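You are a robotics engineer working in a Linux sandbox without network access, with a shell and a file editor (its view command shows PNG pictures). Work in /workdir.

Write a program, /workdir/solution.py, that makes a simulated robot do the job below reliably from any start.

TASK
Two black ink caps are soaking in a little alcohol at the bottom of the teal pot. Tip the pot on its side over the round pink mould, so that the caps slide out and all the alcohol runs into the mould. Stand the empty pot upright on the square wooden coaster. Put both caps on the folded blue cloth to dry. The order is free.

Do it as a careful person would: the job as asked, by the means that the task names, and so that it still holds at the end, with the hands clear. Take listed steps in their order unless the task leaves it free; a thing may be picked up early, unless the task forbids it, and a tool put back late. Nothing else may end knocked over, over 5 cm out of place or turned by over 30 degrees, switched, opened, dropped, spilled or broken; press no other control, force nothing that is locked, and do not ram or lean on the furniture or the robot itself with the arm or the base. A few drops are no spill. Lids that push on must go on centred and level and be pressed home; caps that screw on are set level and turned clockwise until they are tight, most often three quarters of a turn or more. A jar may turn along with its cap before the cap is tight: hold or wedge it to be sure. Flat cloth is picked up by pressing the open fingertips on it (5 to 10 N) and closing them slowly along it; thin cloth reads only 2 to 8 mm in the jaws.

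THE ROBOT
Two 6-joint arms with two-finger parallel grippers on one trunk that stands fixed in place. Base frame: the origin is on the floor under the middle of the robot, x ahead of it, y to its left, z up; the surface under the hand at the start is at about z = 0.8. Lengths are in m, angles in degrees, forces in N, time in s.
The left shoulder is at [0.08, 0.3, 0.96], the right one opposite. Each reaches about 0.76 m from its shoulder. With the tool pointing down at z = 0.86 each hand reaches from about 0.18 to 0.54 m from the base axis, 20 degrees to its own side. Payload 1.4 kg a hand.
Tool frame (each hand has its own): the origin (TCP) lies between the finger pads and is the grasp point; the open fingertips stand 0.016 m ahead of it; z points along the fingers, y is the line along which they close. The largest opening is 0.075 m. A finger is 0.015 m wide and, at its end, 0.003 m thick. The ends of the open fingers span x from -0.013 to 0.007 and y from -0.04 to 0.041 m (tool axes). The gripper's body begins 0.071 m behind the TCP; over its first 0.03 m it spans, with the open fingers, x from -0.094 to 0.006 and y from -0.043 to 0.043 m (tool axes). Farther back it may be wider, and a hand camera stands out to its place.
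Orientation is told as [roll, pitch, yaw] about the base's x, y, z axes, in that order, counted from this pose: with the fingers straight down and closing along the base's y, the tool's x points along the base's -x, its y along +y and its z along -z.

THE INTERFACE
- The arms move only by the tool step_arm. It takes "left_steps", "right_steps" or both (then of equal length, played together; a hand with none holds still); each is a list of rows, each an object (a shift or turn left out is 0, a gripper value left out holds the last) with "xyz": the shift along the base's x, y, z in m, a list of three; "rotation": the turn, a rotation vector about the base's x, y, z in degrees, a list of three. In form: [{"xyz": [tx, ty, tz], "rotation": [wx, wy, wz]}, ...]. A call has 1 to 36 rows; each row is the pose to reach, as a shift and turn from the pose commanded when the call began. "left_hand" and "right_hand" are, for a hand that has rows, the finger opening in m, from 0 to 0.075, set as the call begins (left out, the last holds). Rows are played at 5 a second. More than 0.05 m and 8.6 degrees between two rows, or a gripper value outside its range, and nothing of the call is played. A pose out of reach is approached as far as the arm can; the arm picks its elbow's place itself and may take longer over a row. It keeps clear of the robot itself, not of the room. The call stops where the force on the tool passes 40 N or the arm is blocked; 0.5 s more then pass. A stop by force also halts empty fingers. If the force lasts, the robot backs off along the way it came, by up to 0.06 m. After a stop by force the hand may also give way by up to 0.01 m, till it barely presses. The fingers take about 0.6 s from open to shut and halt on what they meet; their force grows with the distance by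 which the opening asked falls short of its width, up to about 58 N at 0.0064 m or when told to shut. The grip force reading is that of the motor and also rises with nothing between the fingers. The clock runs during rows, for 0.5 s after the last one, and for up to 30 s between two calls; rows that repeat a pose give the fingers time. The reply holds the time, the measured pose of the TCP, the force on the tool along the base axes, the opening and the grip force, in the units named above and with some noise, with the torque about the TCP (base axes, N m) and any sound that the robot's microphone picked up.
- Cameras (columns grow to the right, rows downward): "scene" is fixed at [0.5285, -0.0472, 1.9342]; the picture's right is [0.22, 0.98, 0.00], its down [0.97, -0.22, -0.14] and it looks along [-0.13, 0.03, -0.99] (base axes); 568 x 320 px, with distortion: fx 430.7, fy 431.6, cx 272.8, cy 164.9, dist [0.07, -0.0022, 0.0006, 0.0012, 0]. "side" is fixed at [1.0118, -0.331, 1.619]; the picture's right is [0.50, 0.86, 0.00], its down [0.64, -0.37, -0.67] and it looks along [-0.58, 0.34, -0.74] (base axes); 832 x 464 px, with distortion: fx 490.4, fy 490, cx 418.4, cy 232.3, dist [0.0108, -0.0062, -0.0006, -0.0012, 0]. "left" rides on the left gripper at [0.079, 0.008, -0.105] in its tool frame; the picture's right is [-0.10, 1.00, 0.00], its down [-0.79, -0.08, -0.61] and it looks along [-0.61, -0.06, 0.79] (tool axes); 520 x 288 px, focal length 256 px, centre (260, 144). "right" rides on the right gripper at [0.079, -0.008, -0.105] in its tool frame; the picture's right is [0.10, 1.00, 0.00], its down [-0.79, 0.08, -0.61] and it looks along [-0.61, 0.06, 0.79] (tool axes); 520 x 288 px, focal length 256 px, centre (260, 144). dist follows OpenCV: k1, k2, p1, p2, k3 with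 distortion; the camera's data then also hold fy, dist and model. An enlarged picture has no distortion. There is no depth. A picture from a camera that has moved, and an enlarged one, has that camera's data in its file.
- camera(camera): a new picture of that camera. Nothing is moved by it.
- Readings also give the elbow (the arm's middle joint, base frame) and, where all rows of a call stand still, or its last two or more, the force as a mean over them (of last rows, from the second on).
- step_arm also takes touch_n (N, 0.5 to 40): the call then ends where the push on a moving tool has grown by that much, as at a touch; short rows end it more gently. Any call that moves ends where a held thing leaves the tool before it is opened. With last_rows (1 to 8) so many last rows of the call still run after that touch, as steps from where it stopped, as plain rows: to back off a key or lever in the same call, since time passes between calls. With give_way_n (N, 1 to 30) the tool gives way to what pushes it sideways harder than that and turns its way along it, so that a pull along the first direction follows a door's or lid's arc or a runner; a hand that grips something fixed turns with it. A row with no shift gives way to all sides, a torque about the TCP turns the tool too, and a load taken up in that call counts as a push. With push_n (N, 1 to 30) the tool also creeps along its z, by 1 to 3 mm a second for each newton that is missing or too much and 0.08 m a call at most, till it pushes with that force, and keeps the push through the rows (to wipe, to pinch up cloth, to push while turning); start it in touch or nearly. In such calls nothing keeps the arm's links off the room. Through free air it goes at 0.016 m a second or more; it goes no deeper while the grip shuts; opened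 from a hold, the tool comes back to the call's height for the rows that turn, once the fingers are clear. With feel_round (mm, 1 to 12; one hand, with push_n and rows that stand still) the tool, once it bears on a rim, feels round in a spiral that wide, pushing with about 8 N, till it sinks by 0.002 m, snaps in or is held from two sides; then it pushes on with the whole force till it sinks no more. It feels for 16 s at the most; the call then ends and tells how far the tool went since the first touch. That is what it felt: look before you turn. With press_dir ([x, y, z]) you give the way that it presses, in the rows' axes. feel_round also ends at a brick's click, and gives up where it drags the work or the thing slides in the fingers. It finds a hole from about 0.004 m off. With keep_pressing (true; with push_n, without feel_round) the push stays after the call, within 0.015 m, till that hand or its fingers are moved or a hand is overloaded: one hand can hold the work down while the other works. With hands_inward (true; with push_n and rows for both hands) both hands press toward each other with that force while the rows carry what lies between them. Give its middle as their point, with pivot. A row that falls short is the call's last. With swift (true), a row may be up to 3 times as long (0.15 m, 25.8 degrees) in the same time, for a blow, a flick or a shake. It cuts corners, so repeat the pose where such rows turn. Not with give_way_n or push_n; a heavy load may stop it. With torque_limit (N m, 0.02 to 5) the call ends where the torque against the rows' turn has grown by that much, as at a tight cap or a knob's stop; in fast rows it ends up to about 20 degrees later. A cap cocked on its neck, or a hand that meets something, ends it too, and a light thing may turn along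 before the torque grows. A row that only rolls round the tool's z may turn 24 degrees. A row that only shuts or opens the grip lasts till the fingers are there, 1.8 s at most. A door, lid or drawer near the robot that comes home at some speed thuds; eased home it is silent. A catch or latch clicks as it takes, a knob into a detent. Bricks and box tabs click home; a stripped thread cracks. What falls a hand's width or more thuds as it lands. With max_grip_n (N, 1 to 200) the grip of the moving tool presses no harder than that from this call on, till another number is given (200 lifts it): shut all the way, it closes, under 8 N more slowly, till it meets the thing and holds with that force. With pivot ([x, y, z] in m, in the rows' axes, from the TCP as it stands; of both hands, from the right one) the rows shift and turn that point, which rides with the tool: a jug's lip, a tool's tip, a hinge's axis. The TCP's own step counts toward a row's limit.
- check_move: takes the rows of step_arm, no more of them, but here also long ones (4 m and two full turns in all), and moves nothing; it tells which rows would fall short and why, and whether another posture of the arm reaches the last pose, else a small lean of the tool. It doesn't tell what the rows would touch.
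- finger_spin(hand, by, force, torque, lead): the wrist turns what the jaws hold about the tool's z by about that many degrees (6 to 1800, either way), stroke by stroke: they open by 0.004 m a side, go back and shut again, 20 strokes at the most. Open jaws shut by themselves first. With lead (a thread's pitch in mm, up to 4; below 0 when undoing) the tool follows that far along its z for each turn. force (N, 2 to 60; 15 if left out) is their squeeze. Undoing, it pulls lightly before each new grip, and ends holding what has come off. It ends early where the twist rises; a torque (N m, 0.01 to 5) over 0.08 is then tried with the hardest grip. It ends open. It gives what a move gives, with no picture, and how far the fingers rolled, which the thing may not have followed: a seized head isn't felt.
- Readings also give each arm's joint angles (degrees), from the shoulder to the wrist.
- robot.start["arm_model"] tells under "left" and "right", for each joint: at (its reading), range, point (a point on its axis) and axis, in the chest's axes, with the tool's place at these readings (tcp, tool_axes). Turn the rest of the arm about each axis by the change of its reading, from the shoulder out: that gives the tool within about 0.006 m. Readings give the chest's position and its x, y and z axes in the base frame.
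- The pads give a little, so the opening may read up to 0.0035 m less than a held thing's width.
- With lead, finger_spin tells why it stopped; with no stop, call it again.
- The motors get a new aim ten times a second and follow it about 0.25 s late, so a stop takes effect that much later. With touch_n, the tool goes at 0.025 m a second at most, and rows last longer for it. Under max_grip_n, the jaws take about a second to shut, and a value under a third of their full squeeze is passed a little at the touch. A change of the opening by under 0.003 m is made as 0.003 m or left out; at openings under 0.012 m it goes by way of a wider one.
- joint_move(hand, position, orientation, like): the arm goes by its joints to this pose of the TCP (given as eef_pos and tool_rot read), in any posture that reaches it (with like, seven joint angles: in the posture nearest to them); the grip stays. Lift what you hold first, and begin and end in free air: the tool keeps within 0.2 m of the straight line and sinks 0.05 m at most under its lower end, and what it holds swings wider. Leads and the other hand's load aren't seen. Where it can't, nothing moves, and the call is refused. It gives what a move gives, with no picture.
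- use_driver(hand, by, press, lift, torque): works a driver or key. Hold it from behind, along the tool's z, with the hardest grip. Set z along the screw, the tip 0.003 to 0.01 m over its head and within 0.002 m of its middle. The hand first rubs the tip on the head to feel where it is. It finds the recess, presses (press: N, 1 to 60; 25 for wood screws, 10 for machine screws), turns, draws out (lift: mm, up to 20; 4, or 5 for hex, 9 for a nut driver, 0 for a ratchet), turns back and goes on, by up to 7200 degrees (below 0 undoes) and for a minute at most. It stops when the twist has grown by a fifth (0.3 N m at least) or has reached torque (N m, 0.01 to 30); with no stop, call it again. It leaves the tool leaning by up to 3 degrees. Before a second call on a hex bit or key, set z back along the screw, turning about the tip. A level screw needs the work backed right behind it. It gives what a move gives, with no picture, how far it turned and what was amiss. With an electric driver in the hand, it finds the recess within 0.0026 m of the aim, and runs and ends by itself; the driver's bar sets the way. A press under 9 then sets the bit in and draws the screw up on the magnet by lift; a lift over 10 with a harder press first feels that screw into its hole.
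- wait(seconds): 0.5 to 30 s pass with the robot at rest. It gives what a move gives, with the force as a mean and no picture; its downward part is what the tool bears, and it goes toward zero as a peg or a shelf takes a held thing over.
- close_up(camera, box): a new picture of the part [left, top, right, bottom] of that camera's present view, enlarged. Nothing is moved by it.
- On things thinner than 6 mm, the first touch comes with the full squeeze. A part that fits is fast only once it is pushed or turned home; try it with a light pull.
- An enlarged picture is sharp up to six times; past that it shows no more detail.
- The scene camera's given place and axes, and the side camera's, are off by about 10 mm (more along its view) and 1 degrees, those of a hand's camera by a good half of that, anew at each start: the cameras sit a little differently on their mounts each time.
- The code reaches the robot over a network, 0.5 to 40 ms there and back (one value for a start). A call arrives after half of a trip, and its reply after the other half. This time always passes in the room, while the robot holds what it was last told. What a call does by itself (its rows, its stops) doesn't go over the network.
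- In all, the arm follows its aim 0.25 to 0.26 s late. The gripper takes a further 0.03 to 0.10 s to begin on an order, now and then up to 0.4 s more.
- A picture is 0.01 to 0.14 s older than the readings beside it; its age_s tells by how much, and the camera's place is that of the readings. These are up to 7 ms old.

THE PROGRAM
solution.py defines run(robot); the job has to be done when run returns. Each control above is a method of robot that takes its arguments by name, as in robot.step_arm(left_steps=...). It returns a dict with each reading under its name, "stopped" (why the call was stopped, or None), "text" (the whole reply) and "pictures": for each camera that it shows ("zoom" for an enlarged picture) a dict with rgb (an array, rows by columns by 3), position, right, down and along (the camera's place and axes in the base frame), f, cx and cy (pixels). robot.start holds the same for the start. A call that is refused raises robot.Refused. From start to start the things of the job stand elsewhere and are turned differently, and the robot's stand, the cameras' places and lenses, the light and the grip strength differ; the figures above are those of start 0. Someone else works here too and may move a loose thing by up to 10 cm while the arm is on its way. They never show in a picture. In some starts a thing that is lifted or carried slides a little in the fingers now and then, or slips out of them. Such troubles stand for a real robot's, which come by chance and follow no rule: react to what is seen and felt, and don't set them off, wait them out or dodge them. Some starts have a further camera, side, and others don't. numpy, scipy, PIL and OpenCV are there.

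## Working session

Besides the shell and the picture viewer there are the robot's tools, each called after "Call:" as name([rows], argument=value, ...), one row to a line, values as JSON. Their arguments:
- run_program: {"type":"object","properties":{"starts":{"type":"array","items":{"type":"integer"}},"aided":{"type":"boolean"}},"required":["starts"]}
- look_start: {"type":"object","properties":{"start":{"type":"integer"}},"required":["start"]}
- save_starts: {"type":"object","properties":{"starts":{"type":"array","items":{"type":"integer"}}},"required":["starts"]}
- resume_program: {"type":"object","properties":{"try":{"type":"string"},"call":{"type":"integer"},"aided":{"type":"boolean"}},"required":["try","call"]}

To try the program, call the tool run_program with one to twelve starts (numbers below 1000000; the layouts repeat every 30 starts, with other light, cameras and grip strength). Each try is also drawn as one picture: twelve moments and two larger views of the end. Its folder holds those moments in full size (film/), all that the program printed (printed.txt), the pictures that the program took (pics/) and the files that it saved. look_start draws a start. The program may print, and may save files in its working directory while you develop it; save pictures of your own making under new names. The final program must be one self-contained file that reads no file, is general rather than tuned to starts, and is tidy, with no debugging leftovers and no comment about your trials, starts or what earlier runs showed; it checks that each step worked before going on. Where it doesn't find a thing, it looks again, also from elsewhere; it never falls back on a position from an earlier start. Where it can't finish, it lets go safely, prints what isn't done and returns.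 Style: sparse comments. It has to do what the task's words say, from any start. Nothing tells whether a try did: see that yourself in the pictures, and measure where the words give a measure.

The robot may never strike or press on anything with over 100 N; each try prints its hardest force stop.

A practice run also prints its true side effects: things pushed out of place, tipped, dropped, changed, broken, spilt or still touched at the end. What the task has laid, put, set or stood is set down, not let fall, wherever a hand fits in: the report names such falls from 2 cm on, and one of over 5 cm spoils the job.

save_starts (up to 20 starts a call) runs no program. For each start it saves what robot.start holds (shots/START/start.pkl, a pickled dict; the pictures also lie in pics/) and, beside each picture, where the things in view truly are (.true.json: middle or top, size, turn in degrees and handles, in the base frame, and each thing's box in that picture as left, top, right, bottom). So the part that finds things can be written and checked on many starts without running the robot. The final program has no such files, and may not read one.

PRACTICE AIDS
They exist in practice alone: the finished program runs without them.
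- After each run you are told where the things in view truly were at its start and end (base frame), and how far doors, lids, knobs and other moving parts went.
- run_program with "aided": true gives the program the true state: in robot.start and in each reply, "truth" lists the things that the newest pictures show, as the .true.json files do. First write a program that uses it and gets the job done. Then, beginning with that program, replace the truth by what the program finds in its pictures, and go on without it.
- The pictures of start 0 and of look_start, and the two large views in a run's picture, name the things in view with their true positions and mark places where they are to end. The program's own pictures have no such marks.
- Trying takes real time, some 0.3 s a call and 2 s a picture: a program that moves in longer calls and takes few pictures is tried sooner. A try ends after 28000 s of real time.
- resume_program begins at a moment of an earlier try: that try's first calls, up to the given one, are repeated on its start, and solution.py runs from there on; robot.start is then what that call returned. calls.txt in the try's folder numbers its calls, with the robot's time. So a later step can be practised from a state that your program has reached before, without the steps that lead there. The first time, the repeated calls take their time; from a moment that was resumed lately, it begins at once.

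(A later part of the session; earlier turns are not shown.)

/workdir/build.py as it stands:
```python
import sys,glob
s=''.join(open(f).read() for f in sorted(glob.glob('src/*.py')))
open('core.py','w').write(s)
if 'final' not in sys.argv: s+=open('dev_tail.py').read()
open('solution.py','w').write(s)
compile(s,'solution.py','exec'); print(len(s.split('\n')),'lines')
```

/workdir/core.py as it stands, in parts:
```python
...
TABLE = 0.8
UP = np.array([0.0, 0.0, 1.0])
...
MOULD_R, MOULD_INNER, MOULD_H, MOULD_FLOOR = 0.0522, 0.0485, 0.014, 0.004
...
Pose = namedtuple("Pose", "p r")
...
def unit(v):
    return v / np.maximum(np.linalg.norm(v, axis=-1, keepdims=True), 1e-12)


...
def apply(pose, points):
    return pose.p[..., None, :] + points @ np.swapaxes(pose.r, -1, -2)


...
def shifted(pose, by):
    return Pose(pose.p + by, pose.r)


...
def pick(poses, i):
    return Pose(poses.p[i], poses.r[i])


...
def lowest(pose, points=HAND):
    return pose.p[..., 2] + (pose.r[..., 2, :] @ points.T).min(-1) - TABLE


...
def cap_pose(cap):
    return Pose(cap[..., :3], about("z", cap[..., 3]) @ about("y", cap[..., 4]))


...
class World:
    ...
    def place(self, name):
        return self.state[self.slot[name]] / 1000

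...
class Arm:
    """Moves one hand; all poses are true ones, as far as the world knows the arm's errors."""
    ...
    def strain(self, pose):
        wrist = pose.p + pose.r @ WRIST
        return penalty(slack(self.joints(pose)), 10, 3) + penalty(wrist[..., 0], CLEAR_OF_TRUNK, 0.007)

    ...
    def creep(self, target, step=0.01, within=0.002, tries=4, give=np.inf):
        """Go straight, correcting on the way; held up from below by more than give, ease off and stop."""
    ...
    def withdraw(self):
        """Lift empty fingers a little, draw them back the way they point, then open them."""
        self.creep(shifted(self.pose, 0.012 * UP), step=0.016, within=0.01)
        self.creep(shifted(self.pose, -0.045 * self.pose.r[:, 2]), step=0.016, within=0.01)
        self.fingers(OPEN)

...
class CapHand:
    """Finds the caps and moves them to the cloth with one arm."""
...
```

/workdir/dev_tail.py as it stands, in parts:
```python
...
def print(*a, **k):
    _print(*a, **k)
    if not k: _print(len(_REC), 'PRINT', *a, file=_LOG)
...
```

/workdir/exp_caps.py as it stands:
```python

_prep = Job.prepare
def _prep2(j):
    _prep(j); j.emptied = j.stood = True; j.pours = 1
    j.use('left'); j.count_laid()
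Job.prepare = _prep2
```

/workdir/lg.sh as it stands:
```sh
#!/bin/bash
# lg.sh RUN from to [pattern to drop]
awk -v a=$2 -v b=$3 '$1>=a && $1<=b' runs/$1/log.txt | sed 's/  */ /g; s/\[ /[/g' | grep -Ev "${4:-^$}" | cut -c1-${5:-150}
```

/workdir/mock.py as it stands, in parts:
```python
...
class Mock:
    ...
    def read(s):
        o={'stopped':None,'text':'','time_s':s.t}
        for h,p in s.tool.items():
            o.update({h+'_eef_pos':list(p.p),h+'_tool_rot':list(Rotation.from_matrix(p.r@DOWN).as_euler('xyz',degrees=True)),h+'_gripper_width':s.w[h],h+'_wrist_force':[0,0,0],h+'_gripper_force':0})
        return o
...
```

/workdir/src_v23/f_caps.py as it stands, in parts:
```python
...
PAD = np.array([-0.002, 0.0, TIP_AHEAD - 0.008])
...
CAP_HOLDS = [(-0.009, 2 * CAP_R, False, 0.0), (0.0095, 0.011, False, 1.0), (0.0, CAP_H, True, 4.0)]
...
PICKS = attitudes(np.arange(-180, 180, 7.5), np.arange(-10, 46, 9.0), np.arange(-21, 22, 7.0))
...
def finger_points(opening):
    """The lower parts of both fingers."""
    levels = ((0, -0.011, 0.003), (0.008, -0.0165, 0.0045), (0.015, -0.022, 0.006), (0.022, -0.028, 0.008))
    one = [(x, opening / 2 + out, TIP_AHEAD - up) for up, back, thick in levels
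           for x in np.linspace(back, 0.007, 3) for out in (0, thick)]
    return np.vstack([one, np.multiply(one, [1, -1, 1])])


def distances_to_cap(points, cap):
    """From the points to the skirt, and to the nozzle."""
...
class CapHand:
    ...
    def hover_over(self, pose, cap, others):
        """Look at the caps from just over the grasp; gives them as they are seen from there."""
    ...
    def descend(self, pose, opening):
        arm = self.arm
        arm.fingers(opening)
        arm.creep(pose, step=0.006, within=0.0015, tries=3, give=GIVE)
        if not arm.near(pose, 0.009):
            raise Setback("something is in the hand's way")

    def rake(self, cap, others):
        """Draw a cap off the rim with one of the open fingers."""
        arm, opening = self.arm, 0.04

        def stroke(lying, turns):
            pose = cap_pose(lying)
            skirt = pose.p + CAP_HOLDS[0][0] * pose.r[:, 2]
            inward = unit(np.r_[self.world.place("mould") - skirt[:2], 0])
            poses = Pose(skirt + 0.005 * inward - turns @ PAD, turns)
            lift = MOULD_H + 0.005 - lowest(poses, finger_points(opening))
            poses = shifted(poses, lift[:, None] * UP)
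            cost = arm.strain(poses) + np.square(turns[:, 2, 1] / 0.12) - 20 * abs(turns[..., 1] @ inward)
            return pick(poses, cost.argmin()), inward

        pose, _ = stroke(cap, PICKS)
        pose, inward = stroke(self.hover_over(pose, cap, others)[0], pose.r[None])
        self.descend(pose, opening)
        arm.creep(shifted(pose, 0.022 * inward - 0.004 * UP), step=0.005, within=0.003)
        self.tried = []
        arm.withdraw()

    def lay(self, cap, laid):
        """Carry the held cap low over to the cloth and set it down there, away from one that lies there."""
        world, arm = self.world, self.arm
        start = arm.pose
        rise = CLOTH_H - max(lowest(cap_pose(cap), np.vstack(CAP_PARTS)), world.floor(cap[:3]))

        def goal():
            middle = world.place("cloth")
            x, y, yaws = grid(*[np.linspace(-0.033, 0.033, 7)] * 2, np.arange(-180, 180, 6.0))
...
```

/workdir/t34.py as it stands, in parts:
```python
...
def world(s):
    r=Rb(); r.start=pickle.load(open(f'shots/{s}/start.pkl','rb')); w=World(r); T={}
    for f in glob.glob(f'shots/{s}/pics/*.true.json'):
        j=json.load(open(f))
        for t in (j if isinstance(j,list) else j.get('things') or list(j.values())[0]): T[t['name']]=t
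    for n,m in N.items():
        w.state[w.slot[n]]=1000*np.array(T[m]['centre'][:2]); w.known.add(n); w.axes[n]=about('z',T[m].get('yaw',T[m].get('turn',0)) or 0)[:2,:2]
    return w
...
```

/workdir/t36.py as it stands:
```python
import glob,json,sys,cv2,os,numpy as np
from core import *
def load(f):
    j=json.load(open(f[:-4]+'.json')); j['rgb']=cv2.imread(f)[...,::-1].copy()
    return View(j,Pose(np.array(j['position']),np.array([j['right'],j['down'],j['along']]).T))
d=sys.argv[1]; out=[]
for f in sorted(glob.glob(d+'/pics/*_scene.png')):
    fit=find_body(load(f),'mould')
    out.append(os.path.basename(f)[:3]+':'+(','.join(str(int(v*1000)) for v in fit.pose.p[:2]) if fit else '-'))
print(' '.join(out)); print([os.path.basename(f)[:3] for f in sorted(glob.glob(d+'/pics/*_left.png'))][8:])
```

```bash
cd /workdir && python3 t36.py runs/051_start199; ./lg.sh 052_start199 0 120 'look|quality' 170 | tail -70; ls runs/051_start199 runs/051_start199/film
```

```text
000:509,124 004:507,122 007:506,120 013:- 019:506,120 028:507,120 034:506,121 040:507,122 047:505,118 092:507,122 101:- 111:518,120 163:507,122 167:506,121 255:507,121 350:538,118 372:538,118
['166', '190', '194', '198', '226', '229', '234', '254', '271', '274', '277', '281', '286', '313', '316', '319', '327', '349', '365', '369']
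49 caps cloth ['[409, 348, 830, 40, 105] true 105 d [-6.1 2.6 0.6]'] of [[0.445, 0.13, 0.819], [0.415, 0.345, 0.829]]
50 mv l 12 [483.7 142.6 921.3] err [2. 0.7 2.6] 1.0 q [-24 49 47 82 -2 55] w 74.8 F [-6.6, 3.4, -1.5]
53 mv l 14 [469.9 106.9 919.9] err [-0.6 -1.8 1.2] 1.4 q [-21 48 51 80 1 -60] w 74.8 F [-7.4, 3.3, -1.6]
55 caps mould ['[442, 133, 816, 174, 69] true 71 d [-3.3 2.6 -3.4]'] of [[0.445, 0.13, 0.819], [0.415, 0.345, 0.829]]
55 == cap take 518.9
55 pick cost 20.6 room 3.4 open 0.047 [-13. 47. 76. 68. -13. -100.] zrow [0.17, 0.24, -0.96]
55 == cap rake 518.9
56 mv l 17 [462.2 149.2 883.8] err [2.4 0.6 -0.4] 1.7 q [-20 36 79 63 -16 84] w 74.8 F [0.5, 0.2, 1.6]
58 hover [442, 132, 816, 174, 69] true 71 d [-2.7 1.8 -3. ]
59 mv l 6 [461.2 149.8 883.3] err [0.3 0.5 -0.6] 0.4 q [-20 36 79 63 -16 84] w 39.8 F [1.1, -1.6, 1.3]
60 mv l 1 [459.9 148.7 878. ] err [-0.8 0.7 -0.1] 0.1 q [-20 36 80 62 -16 84] w 39.8 F [0.6, 0.4, 2.1]
61 mv l 1 [458.8 147.7 871.3] err [-1.4 1.5 -1.6] 0.5 q [-20 36 80 62 -16 84] w 39.8 F [-1.9, 0.9, -0.2]
62 mv l 1 [461.3 144.3 867.3] err [1.6 -0.2 -0.3] 0.1 q [-21 37 80 60 -16 84] w 39.8 F [1.5, 0.4, 1.0]
63 mv l 1 [460.7 142.7 863.2] err [1.5 -0. 0.8] 0.4 q [-21 37 81 59 -17 83] w 39.8 F [0.8, 0.1, -0.1]
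64 mv l 1 [457.9 141.2 859.2] err [-0.8 0.3 1.9] 0.2 q [-21 37 82 59 -17 83] w 39.8 F [0.3, -0.4, 1.3]
65 mv l 1 [457.2 138.7 852.9] err [-0.9 -0.4 0.9] 0.1 q [-21 38 82 58 -17 83] w 39.8 F [-2.6, 1.2, 1.2]
66 mv l 1 [459.6 137.8 847.7] err [2. 0.5 0.9] 0.2 q [-21 39 82 57 -17 83] w 39.8 F [0.0, 0.6, 1.3]
67 mv l 1 [456.5 134.4 841.3] err [-0.6 -1.2 -0.3] 0.1 q [-22 39 83 56 -17 83] w 39.8 F [0.3, 1.4, 1.6]
68 mv l 1 [455.3 134.7 837.9] err [-1.3 0.8 1.5] 0.3 q [-22 39 83 56 -17 83] w 39.9 F [-1.5, 0.3, 2.0]
69 mv l 1 [453.9 135.1 836.7] err [-2.7 1.2 0.4] 0.6 q [-22 39 83 56 -17 83] w 39.9 F [-3.1, 1.7, 3.0]
70 mv l 1 [452.9 135.1 836.1] err [-3.7 1.2 -0.2] 1.0 q [-22 39 83 56 -17 83] w 39.9 F [-3.2, 3.9, 1.8]
71 mv l 1 [452.8 135.2 835.6] err [-3.8 1.3 -0.7] 1.2 q [-22 40 83 56 -17 83] w 39.9 F [-5.0, 1.9, 2.8]
72 mv l 1 [454. 134.7 835.7] err [-3. 0.6 0.6] 0.4 q [-22 40 82 57 -17 83] w 39.9 F [-6.8, 2.9, 3.3]
73 mv l 1 [456.8 133.9 836.2] err [-4.4 1. 1.7] 1.3 q [-22 41 80 59 -17 83] w 40.0 F [-7.6, 2.6, 3.8]
74 mv l 1 [458.5 134.4 836.3] err [-6.8 2.6 2.3] 1.4 q [-22 42 79 59 -17 83] w 40.1 F [-7.1, 3.1, 4.9]
75 mv l 1 [478.7 128.6 835.4] err [9.1 -2.1 1.9] 2.1 q [-21 43 78 56 -17 83] w 40.0 F [-5.7, 1.8, 5.3]
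76 mv l 1 [479. 128.9 834.2] err [5.2 -0.7 1.3] 1.1 q [-21 44 76 57 -17 83] w 40.0 F [-4.7, 2.7, 5.0]
77 mv l 1 [479.4 128.6 834. ] err [1.4 0.1 1.6] 0.6 q [-21 44 75 58 -17 83] w 40.0 F [-0.6, 1.3, 5.6]
78 mv l 1 [480.7 128. 835.8] err [1.3 -0.6 -10.2] 0.3 q [-22 44 75 58 -17 83] w 39.9 F [-6.1, 3.3, 2.1]
79 mv l 1 [485.3 126.1 840.7] err [6. -2.5 -5.2] 0.9 q [-22 45 73 59 -17 83] w 39.8 F [-5.2, 1.4, -0.1]
80 mv l 1 [483.5 128.9 847.8] err [-2.6 -1.6 -7.3] 1.0 q [-21 45 72 61 -17 84] w 39.8 F [-1.8, 0.5, -2.0]
81 mv l 1 [488.1 132.4 869.6] err [1.2 -2.3 0.2] 0.8 q [-20 44 68 65 -17 85] w 39.8 F [3.2, -1.7, -1.6]
82 mv l 1 [486.7 137.6 883.2] err [-0.9 -1.5 -0.5] 0.4 q [-20 42 68 67 -17 85] w 39.8 F [2.2, 0.1, -1.7]
83 mv l 6 [487.4 138.1 884.3] err [0.7 0.5 1.1] 0.2 q [-20 42 68 67 -17 85] w 74.8 F [5.0, -1.9, -0.1]
84 mv l 5 [484. 144.2 927.2] err [1.2 2.3 8.5] 1.1 q [-24 48 49 81 -1 56] w 74.8 F [-5.7, 3.0, -1.2]
87 mv l 14 [470.9 107.2 919.9] err [-0.5 -1.3 1.2] 1.0 q [-21 48 50 80 1 -60] w 74.8 F [-7.1, 2.8, -1.4]
89 caps mould ['[453, 126, 814, 148, 87] true 78 d [-2.9 2. -4.4]'] of [[0.456, 0.124, 0.818], [0.415, 0.345, 0.829]]
89 == cap take 592.7
89 pick cost 6.3 room 4.9 open 0.034 [-24. 37. 91. 35. 0. -2.] zrow [-0.29, 0.0, -0.96]
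90 mv l 8 [450.1 128. 874.5] err [3.2 1.1 2.4] 1.6 q [-24 30 90 42 1 -3] w 74.8 F [0.1, -0.4, 2.9]
91 mv l 1 [444.5 129.4 866.8] err [-2.5 2.5 -5.3] 0.9 q [-24 31 91 42 1 -1] w 74.8 F [-3.0, 1.6, -0.8]
92 mv l 1 [444.1 127.7 867.6] err [-2.8 0.8 -4.5] 0.9 q [-24 31 90 43 1 -1] w 74.8 F [-2.7, 1.2, -1.4]
93 mv l 1 [447.9 126.2 872.2] err [1. -0.7 0. ] 0.3 q [-24 31 89 43 0 -1] w 74.8 F [-0.4, 0.8, -1.5]
95 hover [453, 126, 814, 148, 87] true 78 d [-2.5 1.9 -4.1]
95 pick cost 5.8 room 5.2 open 0.034 [-24. 37. 90. 35. 0. -1.] zrow [-0.29, 0.0, -0.96]
96 mv l 6 [448.1 126.5 872.1] err [0.1 -0.1 0.1] 0.0 q [-24 31 89 43 0 -1] w 34.8 F [-1.6, 0.3, -0.7]
97 mv l 1 [449.8 125.5 872.1] err [0.3 -0.4 5.3] 0.5 q [-24 31 90 42 1 -1] w 34.8 F [-4.1, 1.7, 0.6]
98 mv l 1 [453.6 123.4 865.1] err [2.6 -2. 3.6] 0.8 q [-24 32 89 41 0 -1] w 34.8 F [-1.2, 0.7, 1.8]
99 mv l 1 [452.6 123.4 857.4] err [0.3 -1.4 1.2] 0.3 q [-24 33 90 40 0 -1] w 34.8 F [1.1, -0.8, 1.8]
100 mv l 1 [453.8 122.9 848.6] err [0. -1.3 -2.3] 0.4 q [-24 34 90 39 0 -2] w 34.8 F [0.4, 0.0, 0.9]
101 mv l 1 [455.1 123.3 846.6] err [-0.1 -0.3 1. ] 0.3 q [-24 34 90 39 0 -2] w 34.8 F [0.3, -0.4, 2.1]
102 mv l 1 [456. 123.2 840.7] err [-0.6 0.2 0.4] 0.2 q [-24 35 90 38 1 -2] w 34.8 F [0.6, 0.1, 2.5]
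103 mv l 1 [457.7 123.4 834.5] err [-0.3 1. -0.5] 0.2 q [-24 36 91 36 0 -2] w 34.8 F [0.1, -0.9, 1.2]
104 mv l 1 [457.7 123.3 827.9] err [-1.8 1.5 -1.7] 0.4 q [-24 37 91 36 0 -1] w 34.8 F [-2.6, 2.0, 1.2]
105 mv l 1 [460.8 120.8 824.5] err [-0.1 -0.4 0.1] 0.3 q [-24 37 91 35 0 -1] w 34.8 F [-3.1, 1.0, 0.4]
106 mv l 6 [462.3 120. 824.1] err [1.5 -0.8 -0.4] 0.2 q [-24 37 90 35 1 -1] w 21.5 F [-1.2, 1.3, 1.1]
106 grip True 21.5 9.9
106 == cap lay 622.8
107 mv l 1 [458.8 121.5 826.3] err [-3.5 1.5 -9.1] 1.1 q [-24 37 90 36 1 -1] w 21.5 F [-0.8, 0.5, -0.6]
108 mv l 1 [463. 120.2 844.6] err [0.7 0.2 -2.2] 0.3 q [-24 36 88 39 1 -1] w 21.5 F [-0.5, 0.1, -2.6]
109 mv l 1 [462.8 120.1 857.8] err [0.5 0. -0.2] 0.1 q [-24 35 87 41 1 -1] w 21.5 F [1.9, -0.8, -1.2]
110 mv l 1 [457.6 161. 861.2] err [0.7 -2. 3.3] 0.6 q [-19 30 93 39 1 -2] w 21.5 F [3.3, -1.9, -0.4]
111 mv l 1 [450.7 205.4 859.8] err [-0.4 -0.5 1.8] 0.1 q [-14 27 99 37 1 -3] w 20.7 F [3.9, -2.1, 1.0]
112 mv l 1 [446.6 248.8 858.3] err [1.4 -0. 0.3] 0.2 q [-8 24 103 36 1 -3] w 20.7 F [4.1, -1.0, 0.8]
113 mv l 1 [438.8 291.6 857.8] err [-0.5 -0.1 -0.3] 0.4 q [-1 22 106 34 1 -3] w 20.7 F [4.8, -1.1, -0.5]
116 mv l 1 [441.3 291.9 856.9] err [2.3 0.3 5.1] 0.7 q [-1 22 106 33 1 -3] w 20.7 F [2.2, -0.9, 1.6]
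117 mv l 1 [439.7 291.7 849.8] err [0.5 0. 3.9] 0.9 q [-1 22 108 31 1 -3] w 20.6 F [0.2, 0.2, 1.5]
118 mv l 1 [437.6 291.8 840.5] err [-1.8 0.1 0.4] 0.2 q [-1 24 108 31 1 -2] w 20.6 F [-1.7, -0.3, 3.5]
119 mv l 6 [437.5 291.9 840.4] err [-0.1 0.1 -0.1] 0.1 q [-1 24 108 31 1 -2] w 34.7 F [-0.9, -0.6, 1.1]
120 mv l 1 [434.4 292.4 842.5] err [-3.1 0.6 -9.9] 1.1 q [-1 24 107 33 1 -2] w 34.7 F [-2.5, -0.2, -2.6]
runs/051_start199:
calls.txt
film
film.png
pics
printed.txt
solution.py

runs/051_start199/film:
00_0s.png
01_28s.png
02_49s.png
03_88s.png
04_124s.png
05_154s.png
06_193s.png
07_248s.png
08_345s.png
09_436s.png
10_499s.png
11_539s.png
```

```bash
cd /workdir && sed -n 240,330p runs/051_start199/calls.txt | cut -c1-170; cat runs/051_start199/printed.txt
```

```text
240 375.5 s wait
241 375.5 s camera
242 384.1 s step_arm
243 385.1 s wait
244 385.2 s camera
245 392.0 s step_arm
246 393.1 s wait
247 393.1 s camera
248 404.1 s step_arm
249 405.2 s step_arm
250 406.4 s step_arm
251 407.4 s wait
252 407.4 s camera
253 410.6 s step_arm
254 411.9 s step_arm
255 413.4 s step_arm
256 414.6 s step_arm
257 415.9 s step_arm
258 417.1 s step_arm
259 418.4 s step_arm
260 419.7 s step_arm
261 421.1 s step_arm
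262 422.4 s step_arm
263 423.6 s step_arm
264 424.7 s step_arm
265 425.8 s step_arm
266 427.2 s step_arm
267 428.5 s step_arm
268 429.7 s step_arm
269 431.0 s step_arm
270 432.5 s step_arm
271 434.1 s step_arm
272 435.8 s step_arm
273 437.6 s step_arm
274 440.3 s step_arm
275 443.3 s step_arm
276 444.3 s wait
277 444.3 s camera
278 447.4 s step_arm
279 448.4 s wait
280 448.4 s camera
281 454.1 s step_arm
282 455.1 s wait
283 455.1 s camera
284 461.5 s step_arm
285 462.6 s step_arm
286 463.8 s step_arm
287 464.9 s step_arm
288 466.1 s step_arm
289 467.1 s wait
290 467.1 s camera
291 470.0 s step_arm
292 471.4 s step_arm
293 472.7 s step_arm
294 474.2 s step_arm
295 475.6 s step_arm
296 476.7 s step_arm
297 477.9 s step_arm
298 479.2 s step_arm
299 480.5 s step_arm
300 481.9 s step_arm
301 483.0 s step_arm
302 486.2 s step_arm
303 487.7 s step_arm
304 489.7 s step_arm
305 491.4 s step_arm
306 493.1 s step_arm
307 494.6 s step_arm
308 496.1 s step_arm
309 497.7 s step_arm
310 498.7 s wait
311 498.7 s camera
312 499.1 s camera
313 499.5 s camera
314 501.1 s step_arm
315 502.4 s step_arm
316 503.8 s step_arm
317 505.1 s step_arm
318 507.4 s step_arm
319 509.0 s step_arm
320 510.5 s step_arm
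321 512.1 s step_arm
322 513.8 s step_arm
323 515.3 s step_arm
324 517.7 s step_arm
325 523.3 s step_arm
326 524.3 s wait
327 524.3 s camera
328 530.0 s step_arm
329 531.0 s wait
330 531.0 s camera
Done.
```

```bash
cd /workdir && python3 - <<'EOF'
p='src/f_caps.py'
s=open(p).read()
old=s[s.index("    def rake(self, cap, others):"):s.index("    def lay(self, cap, laid):")]
new='''    def stroke(self, cap, turns):
        """Pose and opening that put one finger just outside a cap at the rim, and the way to the mould's middle."""
        pose = cap_pose(cap)
        skirt = pose.p + CAP_HOLDS[0][0] * pose.r[:, 2]
        inward = unit(np.r_[self.world.place("mould") - skirt[:2], 0])
        for jut in np.linspace(0, 0.02, 6):
            fingers = finger_points(0.04 + jut)
            poses = Pose(skirt + (0.005 - jut / 2) * inward - turns @ PAD, turns)
            poses = shifted(poses, (MOULD_H + 0.005 + jut / 6 - lowest(poses, fingers))[:, None] * UP)
            cost = self.arm.strain(poses) + np.square(turns[:, 2, 1] / 0.12) - 20 * abs(turns[..., 1] @ inward)
            best = pick(poses, cost.argmin())
            points = apply(best, fingers)
            if np.min(distances_to_cap(points[(points - skirt) @ inward < 0], cap)) > 0.002:
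                break
        return best, 0.04 + jut, inward

    def rake(self, cap, others):
        """Draw a cap off the rim with one of the open fingers."""
        pose = self.stroke(cap, PICKS)[0]
        pose, opening, inward = self.stroke(self.hover_over(pose, cap, others)[0], pose.r[None])
        self.descend(pose, opening)
        self.arm.creep(shifted(pose, 0.022 * inward - 0.004 * UP), step=0.005, within=0.003)
        self.tried = []
        self.arm.withdraw()

'''
open(p,'w').write(s.replace(old,new))
EOF
python3 build.py; cat t34.py; grep -n "def cap_pose" -A12 src/*.py; grep -n "CAP_PARTS =" -B1 -A3 src/*.py; grep -l "== cap rake" runs/*/log.txt | wc -l
```

```text
1557 lines
import glob,json,pickle,sys,numpy as np,core
from core import *
np.set_printoptions(precision=0,suppress=True,linewidth=200)
N={'mould':'coaster mould','pot':'tool pot','coaster':'wooden coaster','cloth':'folded cleaning cloth'}
class Rb: pass
def world(s):
    r=Rb(); r.start=pickle.load(open(f'shots/{s}/start.pkl','rb')); w=World(r); T={}
    for f in glob.glob(f'shots/{s}/pics/*.true.json'):
        j=json.load(open(f))
        for t in (j if isinstance(j,list) else j.get('things') or list(j.values())[0]): T[t['name']]=t
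    for n,m in N.items():
        w.state[w.slot[n]]=1000*np.array(T[m]['centre'][:2]); w.known.add(n); w.axes[n]=about('z',T[m].get('yaw',T[m].get('turn',0)) or 0)[:2,:2]
    return w
def wx(p): return (p.p+p.r@WRIST)[...,0]*1000
if __name__=='__main__':
  for s in range(30):
    row=[]
    for c in (-1,0.222):
        core.CLEAR_OF_TRUNK=c; w=world(s); a=Arm(w,'right'); h=PotHand(w,a,None)
        u=h.upright(w.place('pot'),0); w.lifted={'pot'}; k=h.upright(w.place('coaster'),COASTER_H); pl,cost=h.plan()
        tools=[h.tool(h.tipped(*st)[0]) for st in pl]
        f=[wx(b.facing(on_table(w.place('mould')),wrist=ww)) for b in (a,Arm(w,'left')) for ww in ((0,0),(30,60),(-30,-60))]
        row.append(np.array([turn_vector(u.r)[2],wx(shifted(h.tool(u),-0.085*u.r[:,0])),turn_vector(k.r)[2],wx(shifted(h.tool(k),-0.06*k.r[:,0])),pl[0,1],pl[-1,1],cost,min(wx(t) for t in tools),min(f)]))
    if abs(row[0]-row[1]).max()>1: print(s,row[0],row[1])
src/b_vision2.py:11:def cap_pose(cap):
src/b_vision2.py-12-    return Pose(cap[..., :3], about("z", cap[..., 3]) @ about("y", cap[..., 4]))
src/b_vision2.py-13-
src/b_vision2.py-14-
src/b_vision2.py-15-class CapFinder:
src/b_vision2.py-16-    """Explains the black patches around a place by up to two caps, in all the views at once."""
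src/b_vision2.py-17-
src/b_vision2.py-18-    def __init__(self, views, middle, radius):
src/b_vision2.py-19-        self.views, self.middle, self.radius = views, middle, radius
src/b_vision2.py-20-        self.boxes, gains = [], []
src/b_vision2.py-21-        for view in views:
src/b_vision2.py-22-            pixels = view.project(middle + prism(radius + 0.02, -0.01, 0.04, 12))
src/b_vision2.py-23-            low = np.clip(pixels.min(0), 0, view.size - 2).astype(int)
src/b_vision2.py-3-# A cap is (x, y, z, yaw, tilt): the place of its middle and the way its nozzle points.
src/b_vision2.py:4:CAP_PARTS = [prism(CAP_R, 0, CAP_SKIRT, 14) - UP * CAP_H / 2,
src/b_vision2.py-5-             np.vstack([prism(NOZZLE_R, CAP_SKIRT, CAP_SKIRT, 5), prism(CAP_TIP_R, CAP_H, CAP_H, 8)]) - UP * CAP_H / 2]
src/b_vision2.py-6-CAP_RESTS = ([(0.0096, yaw, 105.0) for yaw in range(0, 360, 20)] + [(CAP_H / 2, 0, 0.0)]
src/b_vision2.py-7-             + [(0.02, yaw, 28.0) for yaw in range(0, 360, 60)])
10
```

```bash
cd /workdir && cat > t40.py <<'EOF'
from t34 import *
w=world(19); a=Arm(w,'left'); h=CapHand(w,a,None); m=w.place('mould'); print(m*1000)
# caps resting against the wall: yaw relative to the outward direction
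for name,tilt,z,rad in (('flat',105,0.0136,0.034),('skirt on rim',118,0.019,0.036),('nozzle on rim',70,0.018,0.045),('upright',0,0.021,0.037)):
    for phi in (0,90,180,270):
        row=[]
        for psi in (0,30,60,90,120,150,180):
            c=np.array([m[0]+rad*np.cos(np.radians(phi)),m[1]+rad*np.sin(np.radians(phi)),TABLE+z,phi+psi,tilt])
            p,o,i=h.stroke(c,PICKS); row.append(round(o*1000))
        print(name,phi,row)
EOF
python3 t40.py; for f in $(grep -l "== cap rake" runs/*/log.txt); do echo $f; grep -A4 "== cap rake" $f | grep hover | cut -c1-90; done
```

```text
[489. 120.]
flat 0 [44, 40, 40, 40, 40, 40, 40]
flat 90 [44, 40, 40, 40, 40, 40, 40]
flat 180 [44, 40, 40, 40, 40, 40, 40]
flat 270 [44, 40, 40, 40, 40, 40, 40]
skirt on rim 0 [48, 40, 40, 40, 40, 40, 40]
skirt on rim 90 [48, 44, 40, 40, 40, 40, 40]
skirt on rim 180 [48, 40, 40, 40, 40, 40, 40]
skirt on rim 270 [48, 40, 40, 40, 40, 40, 40]
nozzle on rim 0 [56, 48, 40, 40, 40, 40, 40]
nozzle on rim 90 [56, 48, 40, 40, 40, 40, 40]
nozzle on rim 180 [56, 48, 40, 40, 40, 40, 40]
nozzle on rim 270 [56, 48, 40, 40, 40, 40, 40]
upright 0 [40, 40, 40, 40, 40, 40, 40]
upright 90 [40, 40, 40, 40, 40, 40, 40]
upright 180 [40, 40, 40, 40, 40, 40, 40]
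upright 270 [40, 40, 40, 40, 40, 40, 40]
runs/018_start12/log.txt
203 hover [530, 89, 809, 280, 105] true 105 d [-12.3   8.1  -3.6]
runs/018_start26/log.txt
runs/018_start27/log.txt
runs/039_start139/log.txt
170 hover [483, 96, 812, 96, 105] true 105 d [-1.8 -1.9 -1.5]
runs/039_start141/log.txt
runs/039_start147/log.txt
runs/039_start25/log.txt
runs/039_start27/log.txt
runs/046_start160/log.txt
runs/052_start199/log.txt
58 hover [442, 132, 816, 174, 69] true 71 d [-2.7  1.8 -3. ]
```

```bash
cd /workdir && python3 build.py && cat exp_caps.py >> solution.py && python3 -m py_compile solution.py && echo ok
```

```text
1557 lines
ok
```

Call:
resume_program(try="051_start199", call=244, aided=true)

```text
start 199: the program ran to its end; ended at 667 s after 132 calls; force stops 0; side effects: none; picture: runs/053_start199/film.png
truly, at the start (base frame, m): tool pot middle [0.48, 0.0, 0.837], turned -90.0 degrees; coaster mould middle [0.489, 0.12, 0.807], turned 25.0 degrees; wooden coaster middle [0.457, -0.126, 0.806], turned -54.0 degrees; ink bottle cap middle [0.48, -0.013, 0.821], turned -90.0 degrees; folded cleaning cloth middle [0.424, 0.326, 0.81], turned 149.0 degrees; ink bottle cap middle [0.48, 0.013, 0.821], turned -90.0 degrees; ink bottle cap middle [0.615, -0.296, 0.873], turned -86.0 degrees; ink bottle cap middle [0.611, -0.351, 0.873], turned -71.0 degrees; white ink bottle middle [0.615, -0.296, 0.843], turned -86.0 degrees; teal ink bottle middle [0.611, -0.351, 0.843], turned -71.0 degrees; ink bottle cap middle [0.611, -0.408, 0.873], turned -70.0 degrees; blue ink bottle middle [0.611, -0.408, 0.843], turned -70.0 degrees; mixing cup middle [0.615, 0.42, 0.833], turned -94.0 degrees; ink bottle cap middle [0.613, -0.469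, 0.873], turned -89.0 degrees; red ink bottle middle [0.697, -0.323, 0.843], turned -89.0 degrees; ink bottle cap middle [0.696, -0.379, 0.873], turned -69.0 degrees
truly, at the end (base frame, m): tool pot middle [0.461, -0.122, 0.849], turned -104.0 degrees; coaster mould middle [0.489, 0.119, 0.807], turned 25.0 degrees; wooden coaster middle [0.457, -0.126, 0.806], turned -54.0 degrees; ink bottle cap middle [0.431, 0.289, 0.829], turned 90.0 degrees; folded cleaning cloth middle [0.424, 0.326, 0.81], turned 149.0 degrees; ink bottle cap middle [0.415, 0.345, 0.829], turned 140.0 degrees; ink bottle cap middle [0.611, -0.408, 0.873], turned -70.0 degrees; ink bottle cap middle [0.613, -0.469, 0.873], turned -89.0 degrees; ink bottle cap middle [0.612, -0.526, 0.873], turned -106.0 degrees; ink bottle cap middle [0.611, -0.351, 0.873], turned -71.0 degrees; mixing cup middle [0.615, 0.42, 0.833], turned -94.0 degrees; blue ink bottle middle [0.611, -0.408, 0.843], turned -70.0 degrees; purple ink bottle middle [0.613, -0.469, 0.843], turned -89.0 degrees; pink ink bottle middle [0.612, -0.526, 0.843], turned -106.0 degrees; teal ink bottle middle [0.611, -0.351, 0.843], turned -71.0 degrees; mixing cup middle [0.625, 0.505, 0.833], turned -108.0 degrees
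truly, parts that move: drive socket turns from 0 (shut) to 360 (open) degrees: 0 at the start, 0 to 0 on the way, 0 at the end; turner switch turns from -12 (shut) to 12 (open) degrees: -12 at the start, -12 to -12 on the way, -12 at the end
Done.
```

```bash
cd /workdir && ./lg.sh 053_start199 55 132 'look|quality' 150 | head -70; ls runs/053_start199/pics | tail -20
```

```text
55 caps mould ['[442, 133, 816, 174, 69] true 71 d [-2.8 3. -3.4]'] of [[0.445, 0.13, 0.819], [0.415, 0.345, 0.829]]
55 == cap take 517.7
55 pick cost 20.7 room 3.4 open 0.047 [-13. 47. 76. 68. -13. -100.] zrow [0.17, 0.24, -0.96]
55 == cap rake 517.7
56 mv l 17 [456.4 151. 887.1] err [1.9 0.5 1. ] 1.8 q [-20 34 81 62 -16 84] w 74.8 F [0.2, -1.0, 1.8]
58 hover [443, 132, 816, 174, 69] true 71 d [-1.6 1.5 -2.7]
59 mv l 6 [454.8 150.3 885.2] err [-0.8 -0.1 -2.2] 0.1 q [-20 33 82 62 -16 84] w 51.8 F [-0.2, -0.7, 0.9]
60 mv l 1 [454.5 149.8 880.8] err [0. 1.2 0.8] 0.4 q [-20 34 83 61 -16 84] w 51.8 F [-0.9, -0.1, 1.1]
61 mv l 1 [454.1 147.9 874.9] err [-0.1 0.9 0.1] 0.1 q [-20 34 83 60 -16 84] w 51.8 F [0.0, -0.1, 0.9]
62 mv l 1 [453.8 145.2 869.7] err [-0. -0.1 0.1] 0.2 q [-21 35 83 59 -16 84] w 51.8 F [-0.2, 0.7, 0.6]
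63 mv l 1 [454.9 144.1 864.9] err [1.4 0.6 0.6] 0.2 q [-21 35 83 59 -16 84] w 51.8 F [0.9, 0.6, 1.4]
64 mv l 1 [452.5 140.9 859.3] err [-0.7 -0.9 0.2] 0.2 q [-21 36 84 58 -16 83] w 51.8 F [-0.8, 0.6, 0.8]
65 mv l 1 [452.3 140.1 854.2] err [-0.5 -0. 0.2] 0.1 q [-21 36 84 57 -17 83] w 51.8 F [0.3, 0.0, 1.4]
66 mv l 1 [451. 139.6 846.5] err [-1.5 1.2 -2.3] 0.7 q [-21 37 84 57 -17 83] w 51.8 F [-2.2, 1.5, -0.5]
67 mv l 1 [452.1 136.6 843.8] err [-0.1 -0.1 0.2] 0.2 q [-22 38 84 56 -17 83] w 51.8 F [-2.5, 2.1, 1.0]
68 mv l 1 [454.2 134.8 839.8] err [2.3 -0.3 1.4] 0.2 q [-22 38 84 55 -17 83] w 51.8 F [-1.6, 1.3, 0.7]
69 mv l 1 [452.1 134.9 836.5] err [0.2 -0.2 -1.9] 0.2 q [-22 38 85 54 -17 83] w 51.8 F [1.4, 0.6, 1.5]
70 mv l 1 [449.9 135.3 835.4] err [-2. 0.2 -3. ] 0.4 q [-22 38 85 54 -17 82] w 51.8 F [-0.2, 0.4, -0.3]
71 mv l 1 [450.4 135.5 837.1] err [-1.5 0.5 -1.3] 0.5 q [-22 38 85 55 -17 83] w 51.8 F [-2.9, 1.3, -1.8]
72 mv l 1 [455.3 133.4 840.4] err [0.4 -1. 3.8] 0.7 q [-22 39 84 55 -17 83] w 51.8 F [-4.8, 2.1, -0.1]
73 mv l 1 [459.3 132.2 835.5] err [-0.2 -1. -0.5] 0.1 q [-22 41 82 56 -17 83] w 51.8 F [-5.4, 1.1, -0.2]
74 mv l 1 [462.6 131.8 835.2] err [-1.4 -0.2 -0.3] 0.3 q [-22 41 80 57 -17 83] w 51.8 F [-5.0, 1.4, -0.4]
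75 mv l 1 [468. 130.1 835.2] err [-0.7 -0.6 0.3] 0.2 q [-22 42 78 57 -17 83] w 51.8 F [-5.4, 0.8, 0.7]
76 mv l 1 [474.9 129.1 835.5] err [1.7 -0.5 1.1] 0.2 q [-22 44 76 58 -17 83] w 51.8 F [-3.2, 0.4, -0.5]
77 mv l 1 [472.5 130.1 839.8] err [-2.4 1.1 -7.7] 0.8 q [-22 44 75 60 -17 83] w 51.8 F [-2.9, 0.5, -1.4]
78 mv l 1 [473.7 134.7 849.7] err [-0.1 0.4 -4.5] 0.6 q [-21 44 73 63 -17 84] w 51.8 F [-0.7, -0.2, -1.7]
79 mv l 1 [475.1 138.3 868.1] err [0.1 -0.2 -0.3] 0.0 q [-20 42 71 66 -17 84] w 51.8 F [-0.9, -0.8, -1.7]
80 mv l 1 [476.1 142.4 882.7] err [-0.3 -0.2 -0.1] 0.2 q [-20 42 69 69 -17 85] w 51.8 F [0.0, -0.8, -1.8]
81 mv l 6 [476.5 142.8 882.9] err [0.4 0.4 0.2] 0.2 q [-20 41 69 69 -17 85] w 74.8 F [0.5, -1.3, -1.8]
82 mv l 6 [484.6 111.6 933. ] err [2.6 0.6 13.2] 1.7 q [-34 45 57 78 14 86] w 74.8 F [-4.8, 3.7, -1.3]
86 mv l 20 [490.7 132.4 919.7] err [0.5 -0.9 -0.2] 1.2 q [-11 42 64 73 -14 -90] w 74.8 F [-4.3, 1.1, 0.1]
88 caps mould ['[458, 128, 814, 164, 105] true 98 d [-2.1 1.6 -0.4]'] of [[0.46, 0.126, 0.814], [0.415, 0.345, 0.829]]
88 == cap take 580.8
88 pick cost 0.7 room 9.5 open 0.034 [-23. 37. 91. 35. 2. -8.] zrow [-0.29, 0.0, -0.96]
89 mv l 11 [449.7 129.3 874.3] err [2.1 -0.8 2.2] 1.1 q [-24 30 90 42 2 -9] w 74.8 F [-0.1, 0.3, 1.8]
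90 mv l 1 [447.2 130.8 869.3] err [-0.4 0.7 -2.9] 0.4 q [-24 31 90 42 3 -8] w 74.8 F [0.6, 0.1, 1.2]
91 mv l 1 [447. 130.8 869.5] err [-0.6 0.7 -2.7] 0.3 q [-24 31 90 42 3 -8] w 74.8 F [3.0, -1.8, 0.8]
93 hover [458, 128, 813, 164, 105] true 98 d [-2.5 1.6 -0.7]
93 pick cost 0.8 room 9.1 open 0.034 [-24. 37. 91. 35. 2. -8.] zrow [-0.29, 0.0, -0.96]
94 mv l 6 [446.4 131.7 869. ] err [-0.6 0.4 -0.3] 0.2 q [-24 31 90 43 3 -8] w 34.8 F [-2.5, 0.5, -0.5]
95 mv l 1 [449. 130.5 867.8] err [0.8 -0.5 4.5] 0.5 q [-24 31 90 42 3 -8] w 34.8 F [-0.3, 1.3, 2.4]
96 mv l 1 [449.5 130. 857.9] err [-0.6 -0.3 0.1] 0.2 q [-24 32 91 41 3 -8] w 34.8 F [0.0, 0.1, 1.3]
97 mv l 1 [451. 129.8 852. ] err [-1. 0.1 -0.2] 0.4 q [-24 33 91 40 3 -8] w 34.8 F [-1.3, 0.8, 2.1]
98 mv l 1 [453.7 128.7 846.3] err [-0.2 -0.4 -0.4] 0.2 q [-24 34 91 39 2 -8] w 34.8 F [-2.2, 1.1, 0.5]
99 mv l 1 [455.5 128.1 841.3] err [-0.2 -0.3 0.2] 0.2 q [-24 35 91 38 3 -8] w 34.8 F [-2.5, 0.4, 0.6]
100 mv l 1 [460.2 125.8 835.9] err [2.6 -1.9 0.4] 0.9 q [-24 35 91 36 3 -8] w 34.8 F [0.1, -0.8, 1.9]
101 mv l 1 [458.4 127. 829.6] err [-1.1 -0.1 -0.3] 0.1 q [-24 36 91 36 3 -8] w 34.8 F [-2.2, -0.2, 0.7]
102 mv l 1 [457.7 128.1 822.3] err [-3.6 1.7 -2. ] 0.9 q [-24 37 91 36 3 -8] w 34.8 F [-4.4, 1.4, 0.3]
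103 mv l 1 [461.7 126.8 823.1] err [0.4 0.4 -1.3] 0.2 q [-23 37 91 35 2 -8] w 34.8 F [-4.9, 1.0, 0.4]
104 mv l 6 [461.9 126.9 823.3] err [0.2 0.1 0.2] 0.0 q [-23 37 91 35 2 -8] w 21.6 F [-4.6, 1.1, -0.2]
104 grip True 21.6 10.7
104 == cap lay 615.9
105 mv l 1 [461.8 127.1 828.3] err [-0.1 0.2 -6.3] 0.6 q [-23 37 90 37 2 -8] w 21.6 F [-1.8, 0.5, -1.3]
106 mv l 1 [461.6 127.4 843.8] err [-0.3 0.5 -2.2] 0.2 q [-23 36 89 39 2 -8] w 21.6 F [0.0, -0.5, -2.9]
107 mv l 1 [461.5 127.1 856.5] err [-0.4 0.2 -0.7] 0.3 q [-23 35 87 42 2 -8] w 21.6 F [-1.1, 0.3, -2.0]
108 mv l 1 [457.9 168.7 860.8] err [3.5 -0.4 4.1] 0.6 q [-18 30 94 39 2 -8] w 21.6 F [5.0, -1.3, 0.1]
109 mv l 1 [447. 211.3 856.6] err [-0.4 0.1 -0.3] 0.1 q [-13 26 100 37 2 -7] w 21.2 F [4.0, -0.9, -0.9]
110 mv l 1 [440.7 253.2 858. ] err [0.3 0. 0.9] 0.2 q [-7 23 104 36 1 -5] w 21.2 F [4.6, -2.1, -0.6]
111 mv l 1 [433.7 294.5 857.7] err [0.3 -0.8 0.4] 0.2 q [-1 21 107 34 1 -4] w 21.1 F [4.9, -1.3, -0.3]
114 mv l 1 [433.6 295.4 855.4] err [0.1 0.7 2.3] 0.3 q [-1 21 108 33 1 -4] w 21.1 F [2.5, -2.3, 0.0]
115 mv l 1 [434. 295. 852.] err [0.6 0.1 3.5] 0.8 q [-1 21 109 32 1 -4] w 21.1 F [-2.2, 0.0, 0.7]
116 mv l 1 [433.1 295.1 844.9] err [-0.3 0. 1. ] 0.2 q [-1 22 109 32 1 -4] w 21.1 F [-1.6, 0.0, 0.6]
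117 mv l 1 [434.4 295.1 839.8] err [1.1 -0.1 0.6] 0.2 q [-1 23 109 31 1 -4] w 21.1 F [0.4, -0.7, 1.7]
118 mv l 6 [433.8 295. 838.4] err [-0.6 -0.1 -1.4] 0.5 q [-1 23 109 31 1 -4] w 35.1 F [-1.2, -0.2, 1.1]
119 mv l 1 [428.5 295.8 841.1] err [-5.3 0.8 -9.3] 1.6 q [0 23 108 33 1 -4] w 35.1 F [-0.5, -0.8, -1.9]
120 mv l 1 [433.6 295. 850. ] err [-0.2 -0. -0.4] 0.1 q [-1 22 108 33 1 -4] w 35.1 F [0.1, -0.2, -1.8]
121 mv l 1 [430.1 294.6 863.4] err [0.8 -0.3 -1. ] 0.3 q [-1 20 108 35 1 -4] w 35.1 F [0.3, -0.2, -2.5]
122 mv l 1 [426.4 295.4 879.8] err [1.5 0.6 1.1] 0.1 q [-1 18 106 39 1 -4] w 35.1 F [-0.7, 0.2, -2.5]
123 mv l 1 [420.3 294.8 892.9] err [-0.3 0.1 -0.2] 0.0 q [-1 16 106 41 1 -4] w 35.1 F [0.2, 0.4, -1.9]
124 mv l 6 [420.6 295.4 893.4] err [0.3 0.6 0.5] 0.1 q [0 16 106 41 0 -4] w 75.0 F [1.4, -0.7, -1.0]
335_left.json
335_left.png
339_left.json
339_left.png
342_left.json
342_left.png
345_left.json
345_left.png
373_left.json
373_left.png
377_left.json
377_left.png
383_left.json
383_left.png
404_left.json
404_left.png
418_left.json
418_left.png
421_left.json
421_left.png
```

```bash
cd /workdir && python3 build.py final && cp solution.py final_v24.py && rm -rf src_v24 && cp -r src src_v24 && python3 -m py_compile solution.py && (python3 -m pyflakes solution.py 2>/dev/null; diff final_v23.py final_v24.py; awk 'length>120' solution.py | wc -l; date)
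```

```text
1479 lines
1173a1174,1189
>     def stroke(self, cap, turns):
>         """Pose and opening that put one finger just outside a cap at the rim, and the way to the mould's middle."""
>         pose = cap_pose(cap)
>         skirt = pose.p + CAP_HOLDS[0][0] * pose.r[:, 2]
>         inward = unit(np.r_[self.world.place("mould") - skirt[:2], 0])
>         for jut in np.linspace(0, 0.02, 6):
>             fingers = finger_points(0.04 + jut)
>             poses = Pose(skirt + (0.005 - jut / 2) * inward - turns @ PAD, turns)
>             poses = shifted(poses, (MOULD_H + 0.005 + jut / 6 - lowest(poses, fingers))[:, None] * UP)
>             cost = self.arm.strain(poses) + np.square(turns[:, 2, 1] / 0.12) - 20 * abs(turns[..., 1] @ inward)
>             best = pick(poses, cost.argmin())
>             points = apply(best, fingers)
>             if np.min(distances_to_cap(points[(points - skirt) @ inward < 0], cap)) > 0.002:
>                 break
>         return best, 0.04 + jut, inward
> 
1176,1189c1192,1193
<         arm, opening = self.arm, 0.04
< 
<         def stroke(lying, turns):
<             pose = cap_pose(lying)
<             skirt = pose.p + CAP_HOLDS[0][0] * pose.r[:, 2]
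<             inward = unit(np.r_[self.world.place("mould") - skirt[:2], 0])
<             poses = Pose(skirt + 0.005 * inward - turns @ PAD, turns)
<             lift = MOULD_H + 0.005 - lowest(poses, finger_points(opening))
<             poses = shifted(poses, lift[:, None] * UP)
<             cost = arm.strain(poses) + np.square(turns[:, 2, 1] / 0.12) - 20 * abs(turns[..., 1] @ inward)
<             return pick(poses, cost.argmin()), inward
< 
<         pose, _ = stroke(cap, PICKS)
<         pose, inward = stroke(self.hover_over(pose, cap, others)[0], pose.r[None])
---
>         pose = self.stroke(cap, PICKS)[0]
>         pose, opening, inward = self.stroke(self.hover_over(pose, cap, others)[0], pose.r[None])
1191c1195
<         arm.creep(shifted(pose, 0.022 * inward - 0.004 * UP), step=0.005, within=0.003)
---
>         self.arm.creep(shifted(pose, 0.022 * inward - 0.004 * UP), step=0.005, within=0.003)
1193c1197
<         arm.withdraw()
---
>         self.arm.withdraw()
0
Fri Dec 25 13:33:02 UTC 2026
```

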